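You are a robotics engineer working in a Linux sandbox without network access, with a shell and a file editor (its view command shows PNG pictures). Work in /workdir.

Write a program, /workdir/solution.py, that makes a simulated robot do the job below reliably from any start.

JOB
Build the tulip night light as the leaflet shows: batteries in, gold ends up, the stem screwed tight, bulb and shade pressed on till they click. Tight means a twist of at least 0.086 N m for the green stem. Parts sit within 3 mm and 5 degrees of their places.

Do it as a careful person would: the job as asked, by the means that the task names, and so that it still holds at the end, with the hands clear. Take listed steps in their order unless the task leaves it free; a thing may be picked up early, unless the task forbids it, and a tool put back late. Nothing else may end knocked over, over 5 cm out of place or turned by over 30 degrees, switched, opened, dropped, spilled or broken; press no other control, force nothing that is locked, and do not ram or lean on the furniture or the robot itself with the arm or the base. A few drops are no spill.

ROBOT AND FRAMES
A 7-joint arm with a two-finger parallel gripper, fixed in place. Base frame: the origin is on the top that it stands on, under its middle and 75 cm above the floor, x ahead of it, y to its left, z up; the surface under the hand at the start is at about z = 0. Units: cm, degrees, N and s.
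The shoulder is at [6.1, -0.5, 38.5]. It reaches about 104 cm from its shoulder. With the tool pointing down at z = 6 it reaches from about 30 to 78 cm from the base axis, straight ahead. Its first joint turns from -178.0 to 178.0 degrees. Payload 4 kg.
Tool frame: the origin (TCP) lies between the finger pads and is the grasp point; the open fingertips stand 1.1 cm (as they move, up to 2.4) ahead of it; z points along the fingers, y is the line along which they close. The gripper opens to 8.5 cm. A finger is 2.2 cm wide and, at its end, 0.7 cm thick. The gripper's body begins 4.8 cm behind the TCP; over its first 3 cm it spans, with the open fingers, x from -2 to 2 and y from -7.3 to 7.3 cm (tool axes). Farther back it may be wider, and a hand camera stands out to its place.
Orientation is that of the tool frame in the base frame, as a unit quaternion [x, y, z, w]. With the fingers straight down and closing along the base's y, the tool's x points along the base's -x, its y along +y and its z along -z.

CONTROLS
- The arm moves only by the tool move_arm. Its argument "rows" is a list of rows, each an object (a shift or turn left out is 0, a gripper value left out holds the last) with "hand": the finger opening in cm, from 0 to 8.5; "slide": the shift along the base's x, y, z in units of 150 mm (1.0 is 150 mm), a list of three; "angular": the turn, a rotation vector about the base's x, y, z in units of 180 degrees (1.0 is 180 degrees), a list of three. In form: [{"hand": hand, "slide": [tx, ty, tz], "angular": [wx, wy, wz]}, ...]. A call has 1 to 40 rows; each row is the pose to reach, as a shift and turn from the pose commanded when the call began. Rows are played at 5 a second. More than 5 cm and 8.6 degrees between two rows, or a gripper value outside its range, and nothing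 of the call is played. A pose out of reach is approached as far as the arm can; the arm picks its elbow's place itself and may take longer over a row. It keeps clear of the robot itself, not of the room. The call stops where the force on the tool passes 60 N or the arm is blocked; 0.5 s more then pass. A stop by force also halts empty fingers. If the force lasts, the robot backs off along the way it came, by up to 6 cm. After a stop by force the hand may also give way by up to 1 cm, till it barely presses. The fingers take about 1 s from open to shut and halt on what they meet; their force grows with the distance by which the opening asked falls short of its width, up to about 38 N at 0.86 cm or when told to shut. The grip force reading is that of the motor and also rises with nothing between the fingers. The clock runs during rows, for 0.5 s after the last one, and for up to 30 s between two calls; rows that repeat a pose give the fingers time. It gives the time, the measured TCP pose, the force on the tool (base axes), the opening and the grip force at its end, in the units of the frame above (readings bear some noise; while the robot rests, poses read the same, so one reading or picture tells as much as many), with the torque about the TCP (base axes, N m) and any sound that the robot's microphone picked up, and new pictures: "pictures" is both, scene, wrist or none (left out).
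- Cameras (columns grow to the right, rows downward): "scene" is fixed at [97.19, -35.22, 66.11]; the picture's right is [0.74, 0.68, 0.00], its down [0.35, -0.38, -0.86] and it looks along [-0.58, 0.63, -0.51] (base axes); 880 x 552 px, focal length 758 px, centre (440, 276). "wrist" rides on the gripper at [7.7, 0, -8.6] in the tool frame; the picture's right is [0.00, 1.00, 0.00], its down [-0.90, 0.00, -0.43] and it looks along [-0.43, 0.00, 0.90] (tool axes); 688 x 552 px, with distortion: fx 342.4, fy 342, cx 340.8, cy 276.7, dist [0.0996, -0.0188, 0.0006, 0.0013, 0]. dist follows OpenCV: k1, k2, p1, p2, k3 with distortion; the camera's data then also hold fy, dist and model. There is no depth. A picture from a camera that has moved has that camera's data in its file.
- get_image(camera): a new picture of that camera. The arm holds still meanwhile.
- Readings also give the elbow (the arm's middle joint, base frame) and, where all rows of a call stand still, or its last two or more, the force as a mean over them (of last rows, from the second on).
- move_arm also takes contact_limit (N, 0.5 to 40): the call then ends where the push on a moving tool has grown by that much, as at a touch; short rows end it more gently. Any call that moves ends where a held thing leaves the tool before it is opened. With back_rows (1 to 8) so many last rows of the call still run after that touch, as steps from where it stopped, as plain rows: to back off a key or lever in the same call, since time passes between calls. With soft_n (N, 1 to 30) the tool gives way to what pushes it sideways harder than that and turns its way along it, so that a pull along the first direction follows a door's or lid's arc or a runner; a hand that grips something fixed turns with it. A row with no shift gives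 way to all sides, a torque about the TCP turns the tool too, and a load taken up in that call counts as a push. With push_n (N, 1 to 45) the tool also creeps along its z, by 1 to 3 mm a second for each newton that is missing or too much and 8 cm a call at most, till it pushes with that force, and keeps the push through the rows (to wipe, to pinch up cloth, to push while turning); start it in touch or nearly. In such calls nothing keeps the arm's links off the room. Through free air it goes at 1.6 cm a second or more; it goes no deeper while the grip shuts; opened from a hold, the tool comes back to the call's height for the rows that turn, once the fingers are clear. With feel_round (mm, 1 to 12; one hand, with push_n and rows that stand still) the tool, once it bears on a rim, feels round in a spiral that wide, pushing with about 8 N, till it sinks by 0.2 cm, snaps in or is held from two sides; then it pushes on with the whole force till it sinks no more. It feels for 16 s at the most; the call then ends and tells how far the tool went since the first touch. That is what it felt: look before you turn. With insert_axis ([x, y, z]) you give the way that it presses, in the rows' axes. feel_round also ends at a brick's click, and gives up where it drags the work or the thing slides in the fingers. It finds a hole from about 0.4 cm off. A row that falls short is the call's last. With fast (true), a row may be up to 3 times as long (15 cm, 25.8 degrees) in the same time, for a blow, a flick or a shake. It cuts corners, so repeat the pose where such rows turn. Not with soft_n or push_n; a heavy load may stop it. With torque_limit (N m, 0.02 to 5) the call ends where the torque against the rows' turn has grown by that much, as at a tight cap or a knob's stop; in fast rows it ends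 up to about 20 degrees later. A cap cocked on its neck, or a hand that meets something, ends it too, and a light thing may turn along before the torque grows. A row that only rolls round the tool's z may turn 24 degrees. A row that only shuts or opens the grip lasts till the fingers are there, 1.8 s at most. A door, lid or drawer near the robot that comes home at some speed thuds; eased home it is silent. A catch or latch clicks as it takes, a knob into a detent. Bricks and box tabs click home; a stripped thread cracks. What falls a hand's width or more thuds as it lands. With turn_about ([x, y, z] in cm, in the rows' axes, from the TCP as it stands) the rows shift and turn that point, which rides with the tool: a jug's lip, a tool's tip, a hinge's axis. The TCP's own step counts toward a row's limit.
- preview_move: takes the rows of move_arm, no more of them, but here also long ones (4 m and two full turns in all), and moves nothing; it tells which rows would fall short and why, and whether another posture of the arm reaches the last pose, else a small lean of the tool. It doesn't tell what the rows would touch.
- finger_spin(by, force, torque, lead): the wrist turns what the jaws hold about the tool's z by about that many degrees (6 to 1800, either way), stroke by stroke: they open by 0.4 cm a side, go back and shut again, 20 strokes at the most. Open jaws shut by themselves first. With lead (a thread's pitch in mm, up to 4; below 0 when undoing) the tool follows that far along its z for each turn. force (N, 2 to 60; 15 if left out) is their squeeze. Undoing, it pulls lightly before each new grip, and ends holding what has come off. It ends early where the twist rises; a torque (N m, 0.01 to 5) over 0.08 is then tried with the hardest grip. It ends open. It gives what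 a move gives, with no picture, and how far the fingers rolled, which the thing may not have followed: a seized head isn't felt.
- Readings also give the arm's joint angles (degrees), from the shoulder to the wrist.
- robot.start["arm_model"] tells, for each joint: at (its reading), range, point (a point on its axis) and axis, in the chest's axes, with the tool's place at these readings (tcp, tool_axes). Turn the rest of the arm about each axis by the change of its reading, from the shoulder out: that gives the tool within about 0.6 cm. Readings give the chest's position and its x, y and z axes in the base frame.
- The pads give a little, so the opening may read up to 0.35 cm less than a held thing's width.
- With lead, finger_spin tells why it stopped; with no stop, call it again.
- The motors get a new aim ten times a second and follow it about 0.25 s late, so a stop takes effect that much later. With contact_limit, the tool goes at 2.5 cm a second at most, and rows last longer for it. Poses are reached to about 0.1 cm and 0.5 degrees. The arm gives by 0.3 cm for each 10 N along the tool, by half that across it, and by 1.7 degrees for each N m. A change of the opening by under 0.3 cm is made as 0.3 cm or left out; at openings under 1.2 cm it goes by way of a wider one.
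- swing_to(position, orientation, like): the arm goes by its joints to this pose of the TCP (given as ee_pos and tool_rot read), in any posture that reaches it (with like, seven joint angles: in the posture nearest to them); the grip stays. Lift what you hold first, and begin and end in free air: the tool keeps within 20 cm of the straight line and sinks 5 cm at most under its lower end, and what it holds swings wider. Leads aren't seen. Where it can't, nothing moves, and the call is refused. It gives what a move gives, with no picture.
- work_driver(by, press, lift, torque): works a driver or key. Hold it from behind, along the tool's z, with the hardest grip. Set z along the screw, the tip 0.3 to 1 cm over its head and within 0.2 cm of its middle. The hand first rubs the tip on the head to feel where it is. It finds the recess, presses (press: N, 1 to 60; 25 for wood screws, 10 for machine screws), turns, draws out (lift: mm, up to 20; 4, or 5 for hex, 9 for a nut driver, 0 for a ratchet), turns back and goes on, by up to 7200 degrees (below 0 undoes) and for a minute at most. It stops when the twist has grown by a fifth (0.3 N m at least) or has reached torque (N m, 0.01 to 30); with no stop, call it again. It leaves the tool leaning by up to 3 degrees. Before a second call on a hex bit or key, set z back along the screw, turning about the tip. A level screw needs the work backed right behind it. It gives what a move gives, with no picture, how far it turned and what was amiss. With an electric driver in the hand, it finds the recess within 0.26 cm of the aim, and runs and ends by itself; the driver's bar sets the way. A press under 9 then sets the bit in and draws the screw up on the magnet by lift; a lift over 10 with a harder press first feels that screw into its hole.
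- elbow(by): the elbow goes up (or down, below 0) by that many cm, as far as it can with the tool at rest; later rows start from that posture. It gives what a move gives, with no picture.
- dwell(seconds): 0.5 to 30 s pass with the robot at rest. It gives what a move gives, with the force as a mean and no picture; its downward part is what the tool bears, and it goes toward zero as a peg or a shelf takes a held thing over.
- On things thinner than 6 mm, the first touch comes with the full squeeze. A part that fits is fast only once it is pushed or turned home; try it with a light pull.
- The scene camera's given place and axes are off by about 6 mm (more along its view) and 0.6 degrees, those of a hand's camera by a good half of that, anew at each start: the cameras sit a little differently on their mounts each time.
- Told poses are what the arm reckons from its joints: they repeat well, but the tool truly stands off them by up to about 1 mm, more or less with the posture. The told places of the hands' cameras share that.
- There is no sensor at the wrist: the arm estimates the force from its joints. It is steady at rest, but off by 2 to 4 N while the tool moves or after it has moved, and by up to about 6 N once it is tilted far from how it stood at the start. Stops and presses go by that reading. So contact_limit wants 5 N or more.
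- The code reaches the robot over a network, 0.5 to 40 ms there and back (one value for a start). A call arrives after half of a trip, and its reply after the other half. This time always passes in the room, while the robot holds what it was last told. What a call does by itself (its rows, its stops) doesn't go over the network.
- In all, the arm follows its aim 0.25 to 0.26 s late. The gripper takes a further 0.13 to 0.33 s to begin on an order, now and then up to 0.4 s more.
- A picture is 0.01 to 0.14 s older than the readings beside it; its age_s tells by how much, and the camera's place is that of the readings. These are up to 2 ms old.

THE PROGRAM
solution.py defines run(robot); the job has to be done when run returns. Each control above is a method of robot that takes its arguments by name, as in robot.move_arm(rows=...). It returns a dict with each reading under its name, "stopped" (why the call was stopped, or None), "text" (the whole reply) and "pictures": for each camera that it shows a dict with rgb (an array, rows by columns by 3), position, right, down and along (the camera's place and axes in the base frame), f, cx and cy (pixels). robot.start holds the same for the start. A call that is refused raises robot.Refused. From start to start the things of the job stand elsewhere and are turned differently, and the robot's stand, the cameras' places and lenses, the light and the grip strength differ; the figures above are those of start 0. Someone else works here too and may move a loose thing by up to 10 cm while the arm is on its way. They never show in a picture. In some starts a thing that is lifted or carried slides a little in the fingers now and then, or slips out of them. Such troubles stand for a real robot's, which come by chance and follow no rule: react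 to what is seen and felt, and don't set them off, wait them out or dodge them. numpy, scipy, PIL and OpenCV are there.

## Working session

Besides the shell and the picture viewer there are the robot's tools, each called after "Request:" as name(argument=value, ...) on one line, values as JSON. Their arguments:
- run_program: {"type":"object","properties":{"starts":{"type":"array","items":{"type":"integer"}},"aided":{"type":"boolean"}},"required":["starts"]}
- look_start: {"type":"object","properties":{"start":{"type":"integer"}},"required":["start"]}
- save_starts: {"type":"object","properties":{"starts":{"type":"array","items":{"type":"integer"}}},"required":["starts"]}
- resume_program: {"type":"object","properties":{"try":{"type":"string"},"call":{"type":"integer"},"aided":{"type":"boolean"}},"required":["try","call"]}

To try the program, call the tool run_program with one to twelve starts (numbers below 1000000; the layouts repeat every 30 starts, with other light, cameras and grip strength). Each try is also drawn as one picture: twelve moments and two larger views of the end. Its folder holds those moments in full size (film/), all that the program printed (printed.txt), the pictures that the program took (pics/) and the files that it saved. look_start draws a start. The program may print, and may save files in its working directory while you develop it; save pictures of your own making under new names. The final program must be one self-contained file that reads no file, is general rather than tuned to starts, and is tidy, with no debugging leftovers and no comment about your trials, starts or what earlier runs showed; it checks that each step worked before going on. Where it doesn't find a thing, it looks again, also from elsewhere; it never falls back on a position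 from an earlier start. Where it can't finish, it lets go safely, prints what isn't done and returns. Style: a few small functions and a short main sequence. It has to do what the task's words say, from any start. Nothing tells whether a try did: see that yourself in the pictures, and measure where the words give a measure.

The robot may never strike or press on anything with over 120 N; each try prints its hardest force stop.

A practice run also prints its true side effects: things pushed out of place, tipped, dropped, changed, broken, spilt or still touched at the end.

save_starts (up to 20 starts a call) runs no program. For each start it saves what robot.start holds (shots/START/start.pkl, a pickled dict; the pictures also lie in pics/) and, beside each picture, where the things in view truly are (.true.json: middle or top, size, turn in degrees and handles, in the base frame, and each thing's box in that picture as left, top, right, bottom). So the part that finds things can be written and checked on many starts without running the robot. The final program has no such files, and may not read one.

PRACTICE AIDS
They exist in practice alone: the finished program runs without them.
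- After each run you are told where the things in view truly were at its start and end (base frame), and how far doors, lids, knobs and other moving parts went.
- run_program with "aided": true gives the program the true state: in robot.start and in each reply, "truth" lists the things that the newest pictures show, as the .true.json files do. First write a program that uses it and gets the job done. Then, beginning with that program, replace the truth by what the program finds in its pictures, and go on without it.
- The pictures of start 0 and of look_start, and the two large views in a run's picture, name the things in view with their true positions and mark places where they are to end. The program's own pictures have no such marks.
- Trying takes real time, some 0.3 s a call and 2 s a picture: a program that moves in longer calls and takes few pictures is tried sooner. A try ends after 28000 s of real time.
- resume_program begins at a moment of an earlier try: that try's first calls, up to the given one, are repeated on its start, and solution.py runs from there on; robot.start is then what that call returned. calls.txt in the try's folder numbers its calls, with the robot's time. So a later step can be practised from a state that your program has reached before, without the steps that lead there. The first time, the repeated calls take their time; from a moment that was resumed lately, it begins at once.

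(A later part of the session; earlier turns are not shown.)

View /tmp/a.png

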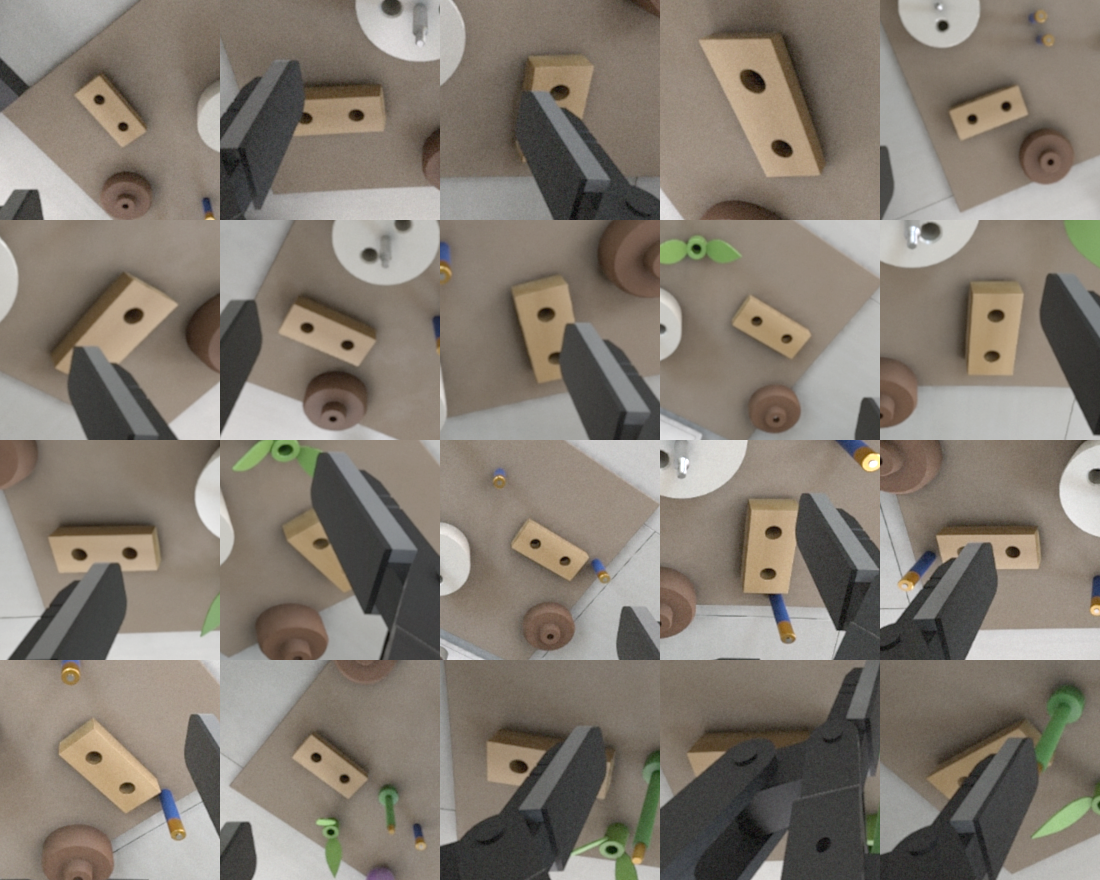

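```bash
cd /workdir && ls && ls src dev && cat src/00* src/10_shapes* src/20_arm*
```

```text
__pycache__
dev
pics
runs
shots
solution.py
src
start0
dev:
build.sh
bundle.py
col.py
e1.py
e2.py
e3.py
e4.py
e5.py
lib0.py
m1.py
m2.py
m3.py
prof.json
proxy.py
rec.py
rect.py
t_arm.py
t_grasp.py
t_held.py
t_ik.py
t_lay.py
t_leaf.py
t_mat.py
t_pot.py
t_search.py
vw.py

src:
10_shapes.py
20_arm.py
30_vision.py
40_fit.py
50_bench.py
60_hand.py
70_handling.py
80_steps.py
90_main.py
"""Build the tulip night light. Lengths are in cm, angles in degrees, poses are 4 x 4 matrices."""
import itertools
import math
from collections import namedtuple

import cv2
import numpy as np
from scipy.spatial import cKDTree
from scipy.spatial.transform import Rotation

X, Y, Z = np.eye(3)


class Trouble(Exception):
    """A step could not be done."""


# ---------------------------------------------------------------- geometry

def pose(position=(0, 0, 0), rotation=np.eye(3)):
    matrix = np.eye(4)
    matrix[:3, :3], matrix[:3, 3] = rotation, position
    return matrix


def shift(*offset):
    return pose(np.ravel(offset))


def turn(axis, angle=1.0):
    return pose(rotation=Rotation.from_rotvec(np.multiply(axis, angle), degrees=True).as_matrix())


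def turn_vector(matrix):
    return Rotation.from_matrix(matrix[:3, :3]).as_rotvec(degrees=True)


def turn_onto(source, target):
    """The shortest turn that takes one unit vector onto another."""
    axis = np.cross(source, target)
    if norm(axis) < 1e-6:
        axis = np.cross(source, X if abs(source[0]) < 0.9 else Y)
    return turn(axis / norm(axis), angle_between(source, target))


def about(point, rotation):
    return shift(point) @ rotation @ shift(-np.asarray(point))


def inverse(matrix):
    return np.linalg.inv(matrix)


def moved(matrix, points):
    return np.asarray(points) @ matrix[:3, :3].T + matrix[:3, 3]


def norm(vectors):
    return np.linalg.norm(vectors, axis=-1)


def angle_between(a, b):
    return math.degrees(math.acos(np.clip(np.dot(a, b) / norm(a) / norm(b), -1, 1)))


def heading(vector):
    return math.degrees(math.atan2(vector[1], vector[0]))


def tilt(matrix):
    return angle_between(matrix[:3, 2], Z)


def ramp(value, low, high):
    return np.clip((value - low) / (high - low), 0, 1)


def cheapest(options, surcharge):
    """The best of (cost, option) pairs, working out the slow surcharge only where it matters; (inf, None) if none."""
    best = math.inf, None
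    for cost, option in sorted(options, key=lambda pair: pair[0]):
        if cost >= best[0]:
            break
        cost += surcharge(option)
        if cost < best[0]:
            best = cost, option
    return best


# ---------------------------------------------------------------- the kit

def lathe(*profile, x=0.0):
    """Surface points of a convex body of revolution, from (radius, height) pairs."""
    outline = np.array([(0, profile[0][1]), *profile, (0, profile[-1][1])], float)
    points = []
    for a, b in zip(outline, outline[1:]):
        for radius, z in np.linspace(a, b, int(norm(b - a) / 1.2) + 1, endpoint=False):
            angles = np.linspace(0, 2 * np.pi, 8 * math.ceil(2.5 * radius ** 0.5) or 1, endpoint=False)
            points += [(x + radius * math.cos(t), radius * math.sin(t), z) for t in angles]
    return np.array(points)


def leaf(side):
    root, tip, face = np.array([(1.07, 0, 1.7), (4.98, 0, 6.05), (-0.074, 0, 0.067)]) * [side, 1, 1]
    widths = [0.3, 0.77, 1.08, 1.2, 1.28, 1.2, 1.05, 0.8, 0.55, 0.2]
    return np.array([middle + across * width * Y + depth * face
                     for middle, width in zip(np.linspace(root, tip, len(widths)), widths)
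                     for across in (-1, 0, 1) for depth in (-1, 1)])


def box(low, high, step=100.0):
    return np.array(list(itertools.product(*[np.linspace(a, b, int((b - a) / step) + 2) for a, b in zip(low, high)])))


HOLE_OFFSET = 2.1
POT_TOP = 5.2

# Each thing as convex pieces of one colour each. Its origin is the middle of its foot, z runs along its axis.
SHAPES = {
    "pot": [("hole", lathe((0.75, 5.03), x=HOLE_OFFSET)), ("hole", lathe((0.75, 5.03), x=-HOLE_OFFSET)),
            ("cream", lathe((4.17, 0), (4.71, 4.92), (4.62, 5.17))), ("", lathe((0.5, POT_TOP), (0.5, 8.3), (0.25, 9.7)))],
    "battery": [("blue", lathe((0.68, 0), (0.68, 3.55))), ("gold", lathe((0.69, 3.55), (0.7, 4.83)))],
    "cover": [("brown", lathe((4, 0), (4, 1.82), (1.5, 2.2))), ("brown", lathe((1.5, 2.2), (1.5, 3.4))),
              ("dark", lathe((0.53, 3.4)))],
    "stem": [("green", lathe((1.38, 0), (1.41, 1.7), (0.6, 1.83))), ("green", lathe((0.58, 1.8), (0.59, 8.81))),
             ("gold", lathe((0.42, 8.9), (0.42, 9.7), (0.32, 9.94)))],
    "ring": [("green", lathe((1.2, 0), (1.2, 2.2))), ("green", leaf(1)), ("green", leaf(-1)), ("", lathe((0.7, 2.2)))],
    "bulb": [("yellow", lathe((0.9, 1.1), (0.9, 2.23), (0.73, 2.68), (0.42, 2.98))),
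             ("white", lathe((0.9, 0.5), (0.9, 1.1))), ("white", lathe((1.35, 0), (1.41, 0.48)))],
    "shade": [("purple", lathe((1.65, 0), (2.23, 0.73), (2.46, 1.85), (2.27, 3.5), (1.85, 4.48), (1.18, 5.33))),
              ("dark", lathe((0.86, 5.17))), ("dark", lathe((0.92, 0.05)))],
    "stand": [("wood", box((-5, -2.2, 0), (5, 2.2, 1.8), 1.2))],
}
MAT = np.array([26, 17, 0.6])  # half length, half width, thickness

# The ways in which a part can lie when it doesn't stand, as turn vectors.
RESTS = {"battery": [90 * Y, 180 * Y], "stem": [96 * Y], "ring": [91 * X, 58 * Y], "bulb": [104 * Y],
         "shade": [60 * Y, 90 * Y, 109 * Y, 180 * Y]}

# Where the pads take a thing (z: the way they come, y: the way they close), its width there, how far the
# fingertips reach past that place, and the step by which the hand may be turned about z. The first is for mounting.
Hold = namedtuple("Hold", "site width depth step")


def round_hold(height, width, depth):
    return Hold(shift(0, 0, height) @ turn(X, 180), width, depth, 15)


def leaf_hold(side):
    return Hold(turn(Z, side) @ shift(3.1, 0, 3.95) @ turn(Y, -138) @ turn(Z, 90), 0.25, 1.1, 180)


HOLDS = {
    "pot": [round_hold(7.0, 1.0, 1.1)],
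    "battery": [round_hold(3.9, 1.4, 1.1), round_hold(2.7, 1.4, 1.1)],
    "cover": [round_hold(3.05, 3.05, 0.5)],
    "stem": [round_hold(6.2, 1.2, 1.1), round_hold(3.8, 1.2, 1.1), round_hold(0.9, 2.8, 1.1)],
    "ring": [round_hold(1.6, 2.4, 0.7), leaf_hold(0), leaf_hold(180)],
    "bulb": [round_hold(1.75, 1.8, 1.0)],
    "shade": [round_hold(1.9, 4.9, 0.9)],
}


def finger_tip(opening):
    """How far ahead of the TCP the fingertips are: the linkage swings them on an arc."""
    return math.sqrt(5.715 ** 2 - (opening / 2 - 0.55) ** 2) - 3.28


def hand_boxes(opening):
    """The hand's half with y > 0 as (low, high) boxes: pad, finger, links, palm, then the parts behind the camera."""
    half, tip = opening / 2, finger_tip(opening)
    return np.array([[(-1.1, half, tip - 3.75), (1.1, half + 0.7, tip)],
                     [(-1.0, half + 0.5, tip - 3.75), (1.0, half + 1.35, tip - 0.6)],
                     [(-2, half + 0.05, -4.8), (2, 5 + 0.55 * half, tip - 3.75)],
                     [(-2.1, 0, -9.3), (2.1, 7.3, -4.8)],
                     [(-3.8, 0, -26), (3.8, 3.8, -9.3)], [(-4.8, 0, -36), (4.8, 4.8, -26)],
                     [(-5.8, 0, -12), (9.7, 2.1, -8.2)], [(3.5, 0, -16.6), (7.8, 4.6, -14)]])


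def box_corners(boxes):
    """The corners of such boxes and of their mirror images."""
    corners = np.where(box((0, 0, 0), (1, 1, 1))[None] > 0, boxes[:, 1:], boxes[:, :1])
    return np.concatenate([corners, corners * [1, -1, 1]])


class Thing:
    """A part of the kit, with the latest sights of it. While its pose is None, lost is where it was last."""

    def __init__(self, kind):
        self.kind, self.pieces = kind, list(SHAPES[kind])
        self.pose, self.yaw, self.lost, self.sights = None, 0, None, []

    def points(self):
        return np.vstack([points for _, points in self.pieces])

    def colours(self):
        """Those of its colours by which it can be told from its surroundings."""
        return list(dict.fromkeys(colour for colour, _ in self.pieces if colour and colour not in COMMON))

    def body(self):
        return moved(self.pose, self.points())

    def middle(self):
        return self.body().mean(0)

    def is_round(self):
        return self.kind != "stand" and all(norm(points.mean(0)[:2]) < 0.5 for _, points in self.pieces)

    def attitudes(self):
        """The turns in which it may stand, then those for each way of lying."""
        upright = [self.yaw] if self.is_round() else range(0, 180, 15)
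        return [[turn(Z, yaw) for yaw in upright]] + [
            [turn(Z, yaw) @ turn(rest) for yaw in (range(0, 360, 15) if norm(rest) < 180 else [0])]
            for rest in RESTS.get(self.kind, [])]


# ---------------------------------------------------------------- the arm

DOWN = turn(X, 180)  # fingers down, camera on the side away from the robot


def rows_between(a, b, step):
    return max(norm(b[:3, 3] - a[:3, 3]) / step, norm(turn_vector(b @ inverse(a))) / 7.5)


def straight(start, goal, step):
    offset, rotation = goal[:3, 3] - start[:3, 3], turn_vector(goal @ inverse(start))
    return [pose(start[:3, 3] + offset * share, (turn(rotation, share) @ start)[:3, :3])
            for share in np.linspace(0, 1, math.ceil(rows_between(start, goal, step) + 1e-6) + 1)[1:]]


class Arm:
    """The robot's controls in terms of absolute tool poses, and its kinematics."""

    def __init__(self, robot):
        self.robot, self.state, self.heard = robot, robot.start, ""
        self.aim = self.home = self.tool
        model = robot.start["arm_model"]
        self.zero, self.axes = np.array(model["at"]), np.array(model["axis"], float)
        self.pivots = np.add(model["point"], robot.start["chest position"])
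        self.shoulder = np.array([*self.pivots[0, :2], self.pivots[1, 2]])
        self.upper, self.lower = norm(self.pivots[3] - self.pivots[1]), norm(self.pivots[5] - self.pivots[3])
        self.hand = norm(self.home[:3, 3] - self.pivots[5])
        self.span = (26.0, self.upper + self.lower - 0.8)

    @property
    def tool(self):
        return pose(self.state["ee_pos"], Rotation.from_quat(self.state["tool_rot"]).as_matrix())

    @property
    def width(self):
        return self.state["gripper_width"]

    def call(self, control, **arguments):
        """Use a control; False if it was stopped."""
        try:
            self.state = getattr(self.robot, control)(**arguments)
        except self.robot.Refused as refusal:
            self.aim = self.tool
            raise Trouble(f"{control} was refused: {refusal}") from None
        self.heard += " ".join(line for line in self.state["text"].splitlines() if line.startswith("heard"))
        off = inverse(self.aim) @ self.tool
        if self.state["stopped"] or norm(off[:3, 3]) > 0.25 or norm(turn_vector(off)) > 1.5:
            self.aim = self.tool
        return not self.state["stopped"]

    def line(self, goal, step=3.0, **options):
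        """Go straight to a pose; False if the arm stopped on the way."""
        path = straight(self.aim, goal, step) + [goal]
        for first in range(0, len(path), 40):
            rows = [{"slide": list((tool[:3, 3] - self.aim[:3, 3]) / 15),
                     "angular": list(turn_vector(tool @ inverse(self.aim)) / 180)} for tool in path[first:first + 40]]
            self.aim = path[first:first + 40][-1]
            if not self.call("move_arm", rows=rows, **options):
                return False
        return norm(self.tool[:3, 3] - goal[:3, 3]) < 0.6

    def swing(self, goal):
        """Go to a pose by the joints, ending with the elbow up."""
        self.aim = goal
        return self.call("swing_to", position=list(goal[:3, 3]), like=list(self.solve(goal, self.posture(goal))),
                         orientation=list(Rotation.from_matrix(goal[:3, :3]).as_quat()))

    def grip(self, opening):
        self.call("move_arm", rows=[{"hand": opening}, {}])

    def chain(self, joints):
        """How each link is displaced from the start at these joint angles."""
        turns = [about(*joint) for joint in zip(self.pivots, map(turn, self.axes, joints - self.zero))]
        return list(itertools.accumulate(turns, np.matmul))

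    def solve(self, tool, joints):
        """The joint angles near these that reach a pose, with the elbow's swivel kept."""
        joints = np.array(joints, float)
        for _ in range(8):
            links = self.chain(joints)
            now = links[-1] @ self.home
            axes = np.radians([link[:3, :3] @ axis for link, axis in zip(links, self.axes)])
            levers = now[:3, 3] - [moved(link, pivot) for link, pivot in zip(links, self.pivots)]
            slopes = np.c_[np.cross(axes, levers), 30 * axes].T * [1, 1, 0, 1, 1, 1, 1]
            error = np.r_[tool[:3, 3] - now[:3, 3], 30 * np.radians(turn_vector(tool @ inverse(now)))]
            joints += slopes.T @ np.linalg.solve(slopes @ slopes.T + 1e-3 * np.eye(6), error)
        return joints

    def sweep(self, start, goal):
        """The tool's poses during a swing."""
        ends = self.solve(start, self.state["joint angles"]), self.solve(goal, self.posture(goal))
        count = int(np.abs(ends[1] - ends[0])[:6].max() / 2.5) + 12
        return [self.chain(joints)[-1] @ self.home for joints in np.linspace(*ends, count)]

    def wrist(self, tool):
        return tool[:3, 3] - self.hand * tool[:3, 2] - self.shoulder

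    def posture(self, tool):
        """Roughly the joint angles that reach a pose with the elbow up."""
        wrist = self.wrist(tool)
        span = np.clip(norm(wrist), *self.span)
        inner = [math.degrees(math.acos((a * a + span * span - b * b) / (2 * a * span)))
                 for a, b in ((self.upper, self.lower), (self.lower, self.upper))]
        bearing, lean = heading(wrist), angle_between(wrist, Z)
        local = turn(Y, -lean - inner[1]) @ turn(Z, -bearing) @ tool
        twist = (heading(local[:2, 2]) + 90) % 180 - 90
        local = turn(Z, -twist) @ local
        roll = math.degrees(math.atan2(local[1, 0], -local[1, 1]))
        return np.array([bearing, lean - inner[0], 0, sum(inner), -twist, heading(local[[2, 0], 2]), roll])

    def strain(self, tool):
        """How awkward a pose is for the arm: 0 is easy, infinite is out of reach."""
        span = norm(self.wrist(tool))
        if not self.span[0] <= span <= self.span[1]:
            return math.inf
        twist, bend, roll = self.posture(tool)[4:]
        if abs(roll) > 150 or abs(bend) > 108:
            return math.inf
        return ((roll / 115) ** 4 + (bend / 100) ** 6 + (twist / 70) ** 4 + 2 * ramp(bend, 25, 0)
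                + 2 * ramp(span, self.span[1] - 2, self.span[1]))

    def raised(self, tool, height):
        """The pose lifted to at least this height, and drawn in or out level as far as the arm's reach needs."""
        tool = shift(0, 0, max(0, height - tool[2, 3])) @ tool
        wrist = self.wrist(tool)
        low, high = (math.sqrt(max(span ** 2 - wrist[2] ** 2, 1)) for span in self.span)
        radius = norm(wrist[:2])
        return shift(*wrist[:2] * (np.clip(radius, low, high) / radius - 1), 0) @ toolcat: 'src/00*': No such file or directory
```

```bash
cd /workdir && cat src/30_* src/40_*
```

```text
# ---------------------------------------------------------------- pictures

# Hue and half its range, then the ranges of saturation and brightness, in white-balanced log colour ratios.
COLOURS = {
    "blue": (-126, 22, (0.4, 9), (0.03, 9)), "gold": (74, 24, (0.45, 9), (0.05, 9)),
    "green": (124, 24, (0.35, 9), (0.03, 9)), "purple": (-62, 28, (0.25, 9), (0.05, 9)),
    "brown": (35, 15, (0.3, 0.9), (0.04, 0.7)), "yellow": (83, 20, (0.14, 0.55), (0.25, 9)),
    "wood": (61, 9, (0.35, 0.8), (0.2, 9)), "mat": (48, 28, (0.1, 0.32), (0.15, 0.8)),
    "cream": (0, 999, (-9, 0.16), (0.5, 9)), "white": (0, 999, (-9, 0.16), (0.4, 9)),
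    "black": (0, 999, (-9, 9), (-9, 0.35)), "dark": (0, 999, (-9, 9), (-9, 0.17)),
}
COMMON = ("cream", "white", "dark")  # colours that the table and the shadows have too


class Camera:
    """What is learnt about a camera in the run: what white looks like and how it sits off its told place."""

    def __init__(self):
        self.white, self.mount = None, np.eye(4)


def told_pose(picture):
    return pose(picture["position"], Rotation.from_matrix(
        np.column_stack([picture[axis] for axis in ("right", "down", "along")])).as_matrix())


class View:
    """A picture with its camera, and the corners of the boxes that the hand filled when it was taken."""

    def __init__(self, picture, camera, hand=()):
        self.camera, self.told, self.hand, self.matches = camera, told_pose(picture), hand, {}
        self.focal = np.array([picture["f"], picture.get("fy", picture["f"])])
        self.centre = np.array([picture["cx"], picture["cy"]])
        self.distortion = np.array(picture.get("dist", np.zeros(5)), float)
        raw = picture["rgb"].astype(np.float32) + 2
        if camera.white is None:
            some = raw[::4, ::4].reshape(-1, 3)
            camera.white = np.median(some[some.sum(1) >= np.percentile(some.sum(1), 70)], axis=0)
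        self.rgb = raw / camera.white
        self.size = np.array(raw.shape[1::-1])

    @property
    def pose(self):
        return self.told @ self.camera.mount

    def depth(self, points):
        return (points - self.pose[:3, 3]) @ self.pose[:3, 2]

    def project(self, points):
        camera = self.pose
        local = (points - camera[:3, 3]) @ camera[:3, :3]
        depth = np.maximum(local[..., 2], 0.5)
        x, y = local[..., 0] / depth, local[..., 1] / depth
        k1, k2, p1, p2, _ = self.distortion
        r2 = np.minimum(x * x + y * y, 4)
        gain = 1 + k1 * r2 + k2 * r2 * r2 + 2 * np.clip(p1 * y + p2 * x, -0.01, 0.01)
        return np.stack([x * gain + p2 * r2, y * gain + p1 * r2], -1) * self.focal + self.centre

    def on_level(self, pixels, height):
        """Where the rays of these pixels meet a level plane."""
        flat = cv2.undistortPoints(((pixels - self.centre) / self.focal)[:, None], np.eye(3), self.distortion)[:, 0]
        rays = np.c_[flat, np.ones(len(flat))] @ self.pose[:3, :3].T
        return self.pose[:3, 3] + rays * (height - self.pose[2, 3]) / np.minimum(rays[:, 2:], -1e-3)

    def match(self, colour):
        """How well each pixel has a colour, from 0 to 1."""
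        if colour not in self.matches:
            self.matches[colour] = self.holes() if colour == "hole" else self.coloured(*COLOURS[colour])
        return self.matches[colour]

    def coloured(self, hue, spread, saturation, brightness):
        smooth = cv2.GaussianBlur(self.rgb, (0, 0), 0.7)
        red, green, blue = cv2.split(np.log(smooth))
        strength, shade = cv2.cartToPolar(red - green, green - blue, angleInDegrees=True)
        light = (smooth[..., 0] + smooth[..., 1] + smooth[..., 2]) / 3
        match = ramp(np.abs((shade - hue + 180) % 360 - 180), 1.25 * spread, 0.75 * spread)
        for value, (low, high) in ((strength, saturation), (light, brightness)):
            match *= ramp(value, low - 0.15 * abs(low), low + 0.15 * abs(low)) * ramp(value, 1.15 * high, 0.85 * high)
        return match

    def holes(self):
        """Dark spots within bright surroundings."""
        light = cv2.GaussianBlur(self.rgb[..., 1], (0, 0), 0.7)
        size = 2 * int(1.4 * self.focal[0] / max(self.pose[2, 3] - POT_TOP, 10)) + 1
        around = cv2.morphologyEx(light, cv2.MORPH_CLOSE, np.ones((size, size), np.uint8))
        return ramp(light / around, 0.85, 0.6) * ramp(around, 0.5, 0.7)


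def sample(image, pixels, blend=cv2.INTER_LINEAR):
    """The image's values at an array of sub-pixel places."""
    flat = pixels.reshape(-1, 2).astype(np.float32)
    grid = np.resize(flat, (len(flat) // 1024 + 1, min(1024, len(flat) + 1), 2))
    values = cv2.remap(image, grid, None, blend)
    return values.reshape(-1, *image.shape[2:])[:len(flat)].reshape(*pixels.shape[:-1], *image.shape[2:])


def paint(image, pixels, value):
    hull = cv2.convexHull(np.clip(pixels, -4000, 4000).astype(np.float32))
    cv2.fillConvexPoly(image, np.round(hull * 16).astype(np.int32), value, shift=4)


def find_mat(views, shoulder):
    """The mat's pose: y points from the robot's side to the wall, x along the mat."""
    cell = 0.5
    xs, ys = np.arange(-30, 130, cell), np.arange(-80, 80, cell)
    ground = np.stack([*np.meshgrid(xs, ys), np.full((len(ys), len(xs)), MAT[2])], -1)
    votes = []
    for view in views:
        free = 1 - view.match("black") * (1 - view.match("mat"))
        votes.append(sample(view.match("mat") - 0.5 * free, view.project(ground)))
    evidence = np.mean(votes, axis=0).astype(np.float32)
    offsets = np.stack([*np.meshgrid(*[np.arange(-40, 40.1, cell)] * 2)], -1)

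    def best_at(angle):
        outside = (np.abs(offsets @ turn(Z, angle)[:2, :2]) - MAT[:2]).max(-1)
        kernel = np.where(outside < -4, 0.2, np.clip(-outside / cell * 2, -1, 1)) * (outside < 4)
        scores = cv2.filter2D(evidence, -1, (2 * kernel / np.abs(kernel).sum()).astype(np.float32),
                              borderType=cv2.BORDER_CONSTANT)
        _, score, _, (column, row) = cv2.minMaxLoc(scores)
        return score, angle, xs[column], ys[row]

    coarse = max(best_at(angle) for angle in range(0, 180, 4))[1]
    score, angle, x, y = max(best_at(coarse + step) for step in np.arange(-3, 3.1, 0.5))
    mat = shift(x, y, 0) @ turn(Z, angle)
    if moved(inverse(mat), shoulder)[1] > 0:
        mat = mat @ turn(Z, 180)
    return mat, score



# ---------------------------------------------------------------- fitting shapes to pictures

Sight = namedtuple("Sight", "view free")  # a view and the pixels in which nothing hides the thing looked for
FIXED = 0.001  # as slack: no room to move


def draw(thing, view, margin):
    """The thing's pieces from far to near, a small picture of their numbers, and that picture's corner."""
    eye = moved(inverse(thing.pose), view.pose[:3, 3])
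    pieces = sorted(thing.pieces, key=lambda piece: -norm(piece[1].mean(0) - eye))
    pieces = [(colour, points, view.project(moved(thing.pose, points))) for colour, points in pieces]
    pixels = np.vstack([pixels for _, _, pixels in pieces])
    low = np.clip(pixels.min(0) - margin, 0, view.size - 1).astype(int)
    high = np.clip(pixels.max(0) + margin, low + 1, view.size).astype(int)
    numbers = np.zeros((high - low)[::-1], np.uint8)
    for number, (_, _, pixels) in enumerate(pieces, 1):
        paint(numbers, pixels - low, number)
    return pieces, numbers, low


def overlap(thing, sights):
    """How well the pictures' colours fill the thing's outline, and end there: from 0 to 1."""
    counts = {colour: np.zeros(3) for colour, _ in thing.pieces if colour}
    for view, free in sights:
        margin = int(1.2 * view.focal[0] / norm(view.pose[:3, 3] - thing.pose[:3, 3])) + 1
        pieces, numbers, (x, y) = draw(thing, view, margin)
        window = np.s_[y:y + numbers.shape[0], x:x + numbers.shape[1]]
        plain = (cv2.morphologyEx(numbers, cv2.MORPH_GRADIENT, np.ones((3, 3))) == 0) & free[window]
        around = (cv2.dilate(numbers, np.ones((2 * margin + 1,) * 2)) > 0) & (numbers == 0) & plain
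        for colour, count in counts.items():
            drawn = np.array([False] + [piece[0] == colour for piece in pieces])[numbers] & plain
            match = view.match(colour)[window]
            count += match[drawn].sum(), drawn.sum(), 0 if colour in COMMON else match[around].sum()
    shared, drawn, stray = np.array(list(counts.values())).T
    return np.sum(shared / (drawn + stray + 3) * drawn ** 0.3) / (np.sum(drawn ** 0.3) + 1e-6)


def outline(thing, sight):
    """Evenly spaced visible points on the thing's outline, with their outward normals and colours."""
    view, free = sight
    pieces, numbers, corner = draw(thing, view, 4)
    colours = np.array([""] + [piece[0] for piece in pieces])
    for number, (colour, points, pixels) in enumerate(pieces, 1):
        hull = cv2.convexHull(pixels.astype(np.float32), returnPoints=False)[:, 0]
        hull = np.r_[hull, hull[0]]
        run = np.r_[0, np.cumsum(norm(np.diff(pixels[hull], axis=0)))]
        places = np.linspace(0, run[-1], int(np.clip(run[-1] / 3, 12, 80)), endpoint=False)
        spots = np.column_stack([np.interp(places, run, column) for column in points[hull].T])
        middles = view.project(moved(thing.pose, spots))
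        normals = (np.roll(middles, -1, 0) - np.roll(middles, 1, 0))[:, ::-1] * [1, -1]
        normals /= norm(normals)[:, None] + 1e-9
        inner, outer = (sample(numbers, middles - corner + way * normals, cv2.INTER_NEAREST) for way in (-1.5, 2.5))
        visible = (inner == number) & (outer < number) & (colours[outer] != colour)
        for way in (-2, 2):
            visible &= sample(free.view(np.uint8), middles + way * normals, cv2.INTER_NEAREST) > 0
        if colour and visible.any():
            yield colour, spots[visible], middles[visible], normals[visible]


def edges(thing, sight, reach):
    """For points on the outline: the edge found across it within reach (pixels), and how clear that edge is."""
    found = [np.zeros((0, 8))]
    steps = np.arange(-reach - 3, reach + 3.1, 0.5)
    for colour, spots, middles, normals in outline(thing, sight):
        lines = middles[:, None] + normals[:, None] * steps[:, None]
        sideways = normals[:, None, ::-1] * [1, -1]
        rgb = sum(sample(sight.view.rgb, lines + way * sideways) for way in (-1, 0, 1)) / 3
        match = sample(sight.view.match(colour), lines)
        slope = norm(rgb[:, 4:] - rgb[:, :-4])
        before, peak, after = slope[:, 3:-5], slope[:, 4:-4], slope[:, 5:-3]
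        change = (0.15 + match[:, 1:-11]) * (1.2 - (0.3 if colour in COMMON else 1) * match[:, 11:-1])
        clear = (peak >= before) & (peak >= after) & (peak > 0.025)
        clarity = clear * change * peak / (peak + 0.1)
        best = np.arange(len(spots)), np.argmax(clarity * np.exp(-0.5 * (steps[6:-6] / reach) ** 2), axis=1)
        bend = before[best] - 2 * peak[best] + after[best] - 1e-9
        offsets = steps[6:-6][best[1]] + np.clip(0.25 * (before[best] - after[best]) / bend, -0.25, 0.25)
        found.append(np.c_[spots, normals, middles + normals * offsets[:, None], clarity[best]])
    return np.vstack(found)


def misfit(thing, sights, found):
    return np.concatenate([np.sum((sight.view.project(moved(thing.pose, rows[:, :3])) - rows[:, 5:7]) * rows[:, 3:5], 1)
                           for sight, rows in zip(sights, found)])


def nudge(numbers):
    return shift(numbers[:3]) @ turn(numbers[3:])


def fit(thing, sights, slack, axes=np.eye(4), reaches=(9, 5, 3, 2)):
    """Move the thing till its outline lies on the pictures' edges; gives the share of the outline that does.

    Slack is how far it may be off: three shifts and three turns in these axes, and six more for the camera's mount."""
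    camera = sights[-1].view.camera
    start, mount, slack = thing.pose, camera.mount, np.array(slack, float)
    frame = pose(thing.middle(), axes[:3, :3])

    def residuals(numbers):
        thing.pose = frame @ nudge((numbers * slack)[:6]) @ inverse(frame) @ start
        if len(slack) > 6:
            camera.mount = mount @ nudge((numbers * slack)[6:])
        return misfit(thing, sights, found)

    numbers, unit = np.zeros(len(slack)), np.eye(len(slack))
    for reach in reaches:
        found = [edges(thing, sight, reach) for sight in sights]
        clarity = np.concatenate([rows[:, 7] for rows in found])
        errors = residuals(numbers)
        slopes = np.column_stack([(residuals(numbers + 0.01 * step) - errors) / 0.01 for step in unit])
        step = np.zeros(len(slack))
        for _ in range(6):
            weights = clarity / (1 + ((errors + slopes @ step) / (0.3 * reach)) ** 2) / (0.35 * reach) ** 2
            step = -np.linalg.solve(slopes.T * weights @ slopes + unit, slopes.T * weights @ errors + numbers)
        numbers += step
        errors = residuals(numbers)
    if thing.is_round():
        thing.pose = pose(thing.pose[:3, 3], (turn_onto(start[:3, 2], thing.pose[:3, 2]) @ start)[:3, :3])
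    return np.sum(ramp(clarity, 0.05, 0.25) * np.exp(-(errors / 1.2) ** 2)) / (len(errors) + 10)


def patches(sight, colour, height):
    """Pixels at the middles of the patches of a colour, and halfway between neighbouring patches."""
    view, free = sight
    _, _, stats, middles = cv2.connectedComponentsWithStats(((view.match(colour) > 0.5) & free).view(np.uint8))
    scales = view.focal[0] / norm(view.on_level(middles, height) - view.pose[:3, 3])
    kept = [n for n in np.argsort(-stats[:, 4]) if n and 0.3 < stats[n, 4] / scales[n] ** 2 < 150][:50]
    return [(middles[a] + middles[b]) / 2 for a, b in itertools.combinations_with_replacement(kept, 2)
            if norm(middles[a] - middles[b]) < 5.5 * scales[a]]
```

```bash
cd /workdir && cat src/50_* src/60_*
```

```text
# ---------------------------------------------------------------- the table and what is on it

SEEN = 0.5  # the overlap from which a thing counts as seen
LOOSE, FLAT = (1, 1, 0.3, 3, 3, 10), (0.5, 0.5, FIXED, FIXED, FIXED, 5)  # slack of a thing on the table
FLOOR = 11.5  # hand and load travel above this height, clear of any loose part


class Table:
    """The mat and the things on and around it."""

    def __init__(self, mat, things):
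        self.mat, self.things = mat, things

    def inside(self, points):
        """How far points are inside the mat's edge."""
        return np.min(MAT[:2] - np.abs(moved(inverse(self.mat), points)[..., :2]), axis=-1)

    def ground(self, points, margin=0.0):
        return MAT[2] * (self.inside(points) > -margin)

    def height(self, points):
        """How far the lowest of these points is above the mat or the table."""
        return np.min(points[:, 2] - self.ground(points, 0.5))

    def in_area(self, point):
        return self.inside(point) > -24 and moved(inverse(self.mat), point)[1] < MAT[1] + 4

    def known(self, *but):
        return [thing for thing in self.things if thing.pose is not None and thing not in but]

    def obstacles(self, *but):
        return np.vstack([[[0, 0, -100]]] + [thing.body() for thing in self.known(*but)])

    def near_furniture(self, points):
        """A cost for points near the leaflet, which leans behind the mat, or the trolley to the mat's left."""
        x, y, z = moved(inverse(self.mat), points).T
        leaflet = np.minimum(MAT[1] + 1.4 + 0.53 * z, 33) - y
        trolley = np.maximum(x + MAT[0] + 15, -4.5 - y)
        return sum(max(0, 1 - distance.min() / 5) ** 2 for distance in (leaflet, trolley))

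    def sight(self, view, thing):
        """The view, less the hand and what may stand before the thing or be taken for it."""
        eye, bodies = view.pose[:3, 3], list(view.hand)
        distance = math.inf if thing.pose is None else norm(thing.middle() - eye)
        for other in self.known(thing):
            for colour, points in other.pieces:
                if colour in thing.colours() or norm(moved(other.pose, points.mean(0)) - eye) < distance:
                    bodies.append(moved(other.pose, points))
        hidden = np.zeros(view.size[::-1], np.uint8)
        for body in bodies:
            if view.depth(body).max() > 1:
                paint(hidden, view.project(body), 1)
        return Sight(view, cv2.dilate(hidden, np.ones((5, 5), np.uint8)) == 0)

    def guesses(self, thing, sights, attitudes):
        """Poses in these attitudes that put the thing, resting on the table, on a patch of one of its colours."""
        lift = -moved(attitudes[0], thing.points())[:, 2].min()
        for sight, colour in itertools.product(sights, thing.colours()[:2]):
            middle = np.vstack([points for own, points in thing.pieces if own == colour]).mean(0)
            height = lift + moved(attitudes[0], middle)[2]
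            for pixel in patches(sight, colour, height):
                ground = self.ground(sight.view.on_level(pixel[None], height)[0])
                place = sight.view.on_level(pixel[None], height + ground)[0]
                if self.in_area(place):
                    yield from (shift(place - moved(attitude, middle)) @ attitude for attitude in attitudes)

    def search(self, thing, views):
        """Look for a thing anywhere in these views, standing or lying; gives by how much the best fit wins."""
        if thing.pose is not None:
            thing.lost, thing.pose = thing.middle(), None
        sights, fits = [self.sight(view, thing) for view in views], []
        for attitudes in thing.attitudes():
            guesses, tried = [], []
            for thing.pose in self.guesses(thing, sights, attitudes):
                guesses.append((overlap(thing, sights), thing.pose))
            for score, thing.pose in sorted(guesses, key=lambda pair: -pair[0]):
                if score < 0.2 or len(tried) > 8:
                    break
                if sum(norm(thing.middle() - middle) < 2 for middle in tried) < 3:
                    tried.append(thing.middle())
                    support = fit(thing, sights, (1, 1, 0.25, 4, 4, 15))
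                    score = overlap(thing, sights)
                    fits += [(score * support, thing.pose)] if score > SEEN and support > 0.3 else []
        fits.sort(key=lambda pair: -pair[0])
        thing.pose, thing.sights = fits[0][1] if fits else None, sights
        rivals = [score for score, other in fits if angle_between(other[:3, 2], thing.pose[:3, 2]) > 30]
        return fits[0][0] - max(rivals, default=0) if fits else 0

    def refine(self, thing):
        """Fit a thing to its latest sights; one that stands flat is set exactly on the mat or the table."""
        fit(thing, thing.sights, LOOSE, reaches=(12, 6, 3, 2))
        foot, rim = thing.pose[:3, 3], norm(thing.points()[thing.points()[:, 2] == 0]).max()
        astride = -rim - 0.5 < self.inside(foot) < 1
        level = MAT[2] * (foot[2] > MAT[2] / 2) if astride else self.ground(foot)
        if tilt(thing.pose) < (2.5 if astride else 12) and abs(foot[2] - level) < 1:
            thing.pose = shift(*foot[:2], level) @ turn(Z, heading(thing.pose[:3, 0]))
            fit(thing, thing.sights, FLAT, reaches=(4, 2))
            thing.yaw = heading(thing.pose[:3, 0])

    def update(self, thing, view):
        """Take a new view of a thing into account; False if it isn't where it was."""
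        before, sight = thing.pose, self.sight(view, thing)
        thing.sights = thing.sights[-2:] + [sight]
        self.refine(thing)
        if overlap(thing, [sight]) > SEEN + 0.1 and norm(thing.pose[:3, 3] - before[:3, 3]) < 1.5:
            return True
        self.search(thing, [view])
        return False

    def review(self, view, *but):
        """Search anew for things that should show in a view and don't."""
        for thing in self.known(*but):
            sight, pixels = self.sight(view, thing), view.project(thing.body())
            if sample(sight.free.view(np.uint8), pixels, cv2.INTER_NEAREST).mean() > 0.7 > 3 * overlap(thing, [sight]):
                self.search(thing, [view])


# ---------------------------------------------------------------- looking and moving over the table

BACK = shift(0, 0, -6)  # from a grip to where the hand hovers before and after it


def clearance(tool, opening, obstacles, load=None):
    """The least distance, up to 3, from the hand and its load (points in the tool frame) to any obstacle point."""
    local = moved(inverse(tool), obstacles)
    local = local[np.abs(local[:, :2]).max(1) < 13]
    if not len(local):
        return 3.0
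    boxes, folded = hand_boxes(opening), np.c_[local[:, 0], np.abs(local[:, 1]), local[:, 2]]
    room = norm(np.maximum(np.maximum(boxes[:, :1] - folded, folded - boxes[:, 1:]), 0)).min()
    return min(3.0, room, 3.0 if load is None else cKDTree(local).query(load, distance_upper_bound=3)[0].min())


def hand_points(tool, opening, load=None):
    points = box_corners(hand_boxes(opening)).reshape(-1, 3)
    return moved(tool, points if load is None else np.vstack([points, load]))


class Worker:
    """The arm with its camera at the table. Grasp and width are those of the held thing, in the tool frame."""

    def __init__(self, robot, things):
        self.robot, self.arm, self.camera = robot, Arm(robot), Camera()
        self.eye = inverse(self.arm.tool) @ told_pose(robot.start["pictures"]["wrist"])
        scene = View(robot.start["pictures"]["scene"], Camera())
        self.table = Table(find_mat([scene], self.arm.shoulder)[0], things)
        self.held, self.grasp, self.width = None, None, None

    def load(self):
        return moved(self.grasp, self.held.points()) if self.held else None

    def crowding(self, tools, opening, obstacles, load=None, least=0.3):
        """A cost for how near hand and load come to things and furniture; infinite if nearer than least."""
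        room = min(clearance(tool, opening, obstacles, load) for tool in tools)
        hand = np.vstack([hand_points(tool, opening) for tool in tools])
        if room < least or self.table.height(hand) < 0.08:
            return math.inf
        elbow = [moved(link, pivot) for link, pivot in zip(self.arm.chain(self.arm.posture(tools[0])), self.arm.pivots)]
        return 4 * ramp(room, 2.5, 0) ** 2 + 4 * self.table.near_furniture(np.vstack([hand, elbow[2:]]))

    def go(self, goal, opening=None):
        """Travel to a pose, straight if it is near, else by way of the lowest safe height."""
        arm, load, obstacles = self.arm, self.load(), self.table.obstacles(self.held)
        before, after = arm.width, arm.width if opening is None else opening
        least = min(2.5, clearance(arm.aim, before, obstacles, load), clearance(goal, after, obstacles, load)) - 0.3

        def free(path, width):
            return all(clearance(tool, width, obstacles, load) >= least for tool in path)

        up = over = arm.aim
        if rows_between(arm.aim, goal, 5) > 2.5 or not free(straight(arm.aim, goal, 1), max(before, after)):
            for height in np.arange(FLOOR + 2, 46, 1.5):
                up, over = arm.raised(arm.aim, height), arm.raised(goal, height)
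                sweep = arm.sweep(up, over)
                if (min(hand_points(tool, before, load)[:, 2].min() for tool in sweep) > FLOOR
                        and free(straight(arm.aim, up, 1) + sweep, before) and free(straight(over, goal, 1), after)):
                    break
            else:
                raise Trouble("no free way was found")
        self.must(rows_between(arm.aim, up, 1) < 0.02 or arm.line(up))
        self.must(over is up or arm.swing(over))
        if abs(after - before) > 0.3:
            arm.grip(after)
        self.must(rows_between(arm.aim, goal, 1) < 0.02 or arm.line(goal))

    def must(self, arrived):
        if not arrived:
            raise Trouble(f"the arm stopped on its way: {self.arm.state['stopped']}")

    def look(self):
        picture = self.robot.get_image(camera="wrist")["pictures"]["wrist"]
        tool = told_pose(picture) @ inverse(self.eye)
        if self.held:
            self.held.pose = tool @ self.grasp
        return View(picture, self.camera, moved(tool, box_corners(hand_boxes(self.arm.width)[:4])))

    def viewpoint(self, target, distance, slant, earlier=(), thing=None):
        """A pose from which the camera sees a point at about this slant, and unlike the earlier views."""
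        bearing, options = heading(target - self.arm.shoulder), []
        for lean, roll, pitch in itertools.product((-20, 0, 20, 40, 55), range(-120, 121, 30), (-15, 0, 15)):
            tool = turn(Z, bearing) @ turn(Y, -lean) @ DOWN @ turn(Z, roll) @ turn(Y, pitch)
            eye = tool @ self.eye
            tool = shift(target - distance * eye[:3, 2] - eye[:3, 3]) @ tool
            alike = sum(ramp(norm(turn_vector(inverse(view.told) @ eye)), 90, 0) for view in earlier)
            options.append((self.arm.strain(tool) + 6 * alike + ((angle_between(eye[:3, 2], -Z) - slant) / 15) ** 2
                            + (abs(lean) + abs(pitch)) / 40 + rows_between(self.arm.aim, tool, 4) / 12, tool))
        obstacles, others = self.table.obstacles(self.held), self.table.obstacles(self.held, thing)

        def surcharge(tool):
            local = moved(inverse(tool @ self.eye), others)
            blocked = np.any((norm(local[:, :2]) < 2.5) & (local[:, 2] > 0) & (local[:, 2] < distance - 2))
            low = ramp(hand_points(tool, 8.5, self.load())[:, 2].min(), FLOOR, 0)
            return self.crowding([tool], 8.5, obstacles, self.load(), least=2.5) + 4 * blocked + 40 * low

        tool = cheapest(options, surcharge)[1]
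        if tool is None:
            raise Trouble("a place can't be looked at")
        return tool

    def look_at(self, target, distance, slant=25, earlier=(), thing=None):
        self.go(self.viewpoint(target, distance, slant, earlier, thing), None if self.held else 8.5)
        return self.look()

    def find(self, thing):
        """Look round till a thing is found: first where it was last, then all over the table."""
        places = [moved(self.table.mat, [x, y, 0]) for x, y in ((-15, 2), (15, 2), (30, -18), (0, -22), (-25, -15))]
        views = []
        for place in ([] if thing.lost is None else [[*thing.lost[:2], 2]] * 2) + places:
            views.append(self.look_at(np.array(place), 40, earlier=views[-1:]))
            self.table.search(thing, views[-1:])
            if thing.pose is not None:
                return
        raise Trouble(f"the {thing.kind} was not found")

    def inspect(self, thing):
        """Look closely at a thing, from more sides while it is unclear how it lies."""
        views = []
        for _ in range(5):
            if thing.pose is None:
                self.find(thing)
                views = []
            views.append(self.look_at(thing.middle(), 26, 33, views, thing))
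            older = [sight.view for sight in thing.sights[-2:]]
            lead = self.table.search(thing, older + views[-1:])
            if thing.pose is None or overlap(thing, thing.sights[-1:]) < SEEN:
                lead = min(self.table.search(thing, views[-1:]), 0)
            if lead > 0.08 or thing.pose is not None and len(views) > 2:
                return self.table.refine(thing)
        raise Trouble(f"the {thing.kind} can't be seen clearly")

    def check(self, thing):
        """Look whether a thing is still in its place; note also how the held one sits and which others have moved."""
        view = self.look()
        if self.held:
            self.check_grasp(view)
        stayed = self.table.update(thing, view)
        self.table.review(view, thing, self.held)
        return stayed

    def check_grasp(self, view):
        """See whether the held thing has slid down in the fingers, swung between them or left them."""
        thing, tool, fits = self.held, view.told @ inverse(self.eye), []
        sights, pads = [self.table.sight(view, thing)], moved(tool, Z)
        level = turn(Z, heading(tool[:3, 1]) - 90)
        for drop, swing in itertools.product((0, 0.6, 1.3), (0, -12, 12, -25, 25, -45, 45)):
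            thing.pose = shift(0, 0, -drop) @ about(pads, turn(tool[:3, 1], swing)) @ tool @ self.grasp
            slack = (0.05, FIXED, 0.4, FIXED, 2, FIXED) if swing else (FIXED, FIXED, 0.4, FIXED, FIXED, FIXED)
            support = fit(thing, sights, slack, axes=level)
            fits.append((support * overlap(thing, sights) - 0.03 * drop - 0.25 * bool(swing), thing.pose))
        thing.pose = max(fits, key=lambda pair: pair[0])[1]
        if self.arm.width < self.width - 0.8 or self.arm.width < 0.8 and overlap(thing, sights) < SEEN / 2:
            self.held, thing.pose, thing.lost = None, None, pads
            raise Trouble(f"the {thing.kind} slipped out of the fingers")
        self.grasp = inverse(tool) @ thing.pose

    def let_go(self, opening=None):
        """Open the fingers and draw the hand back along itself."""
        if self.held:
            self.held.pose, self.held.sights, self.held = self.arm.tool @ self.grasp, [], None
        self.arm.grip(opening or min(8.5, self.arm.width + 1.6))
        self.arm.line(self.arm.aim @ BACK)
```

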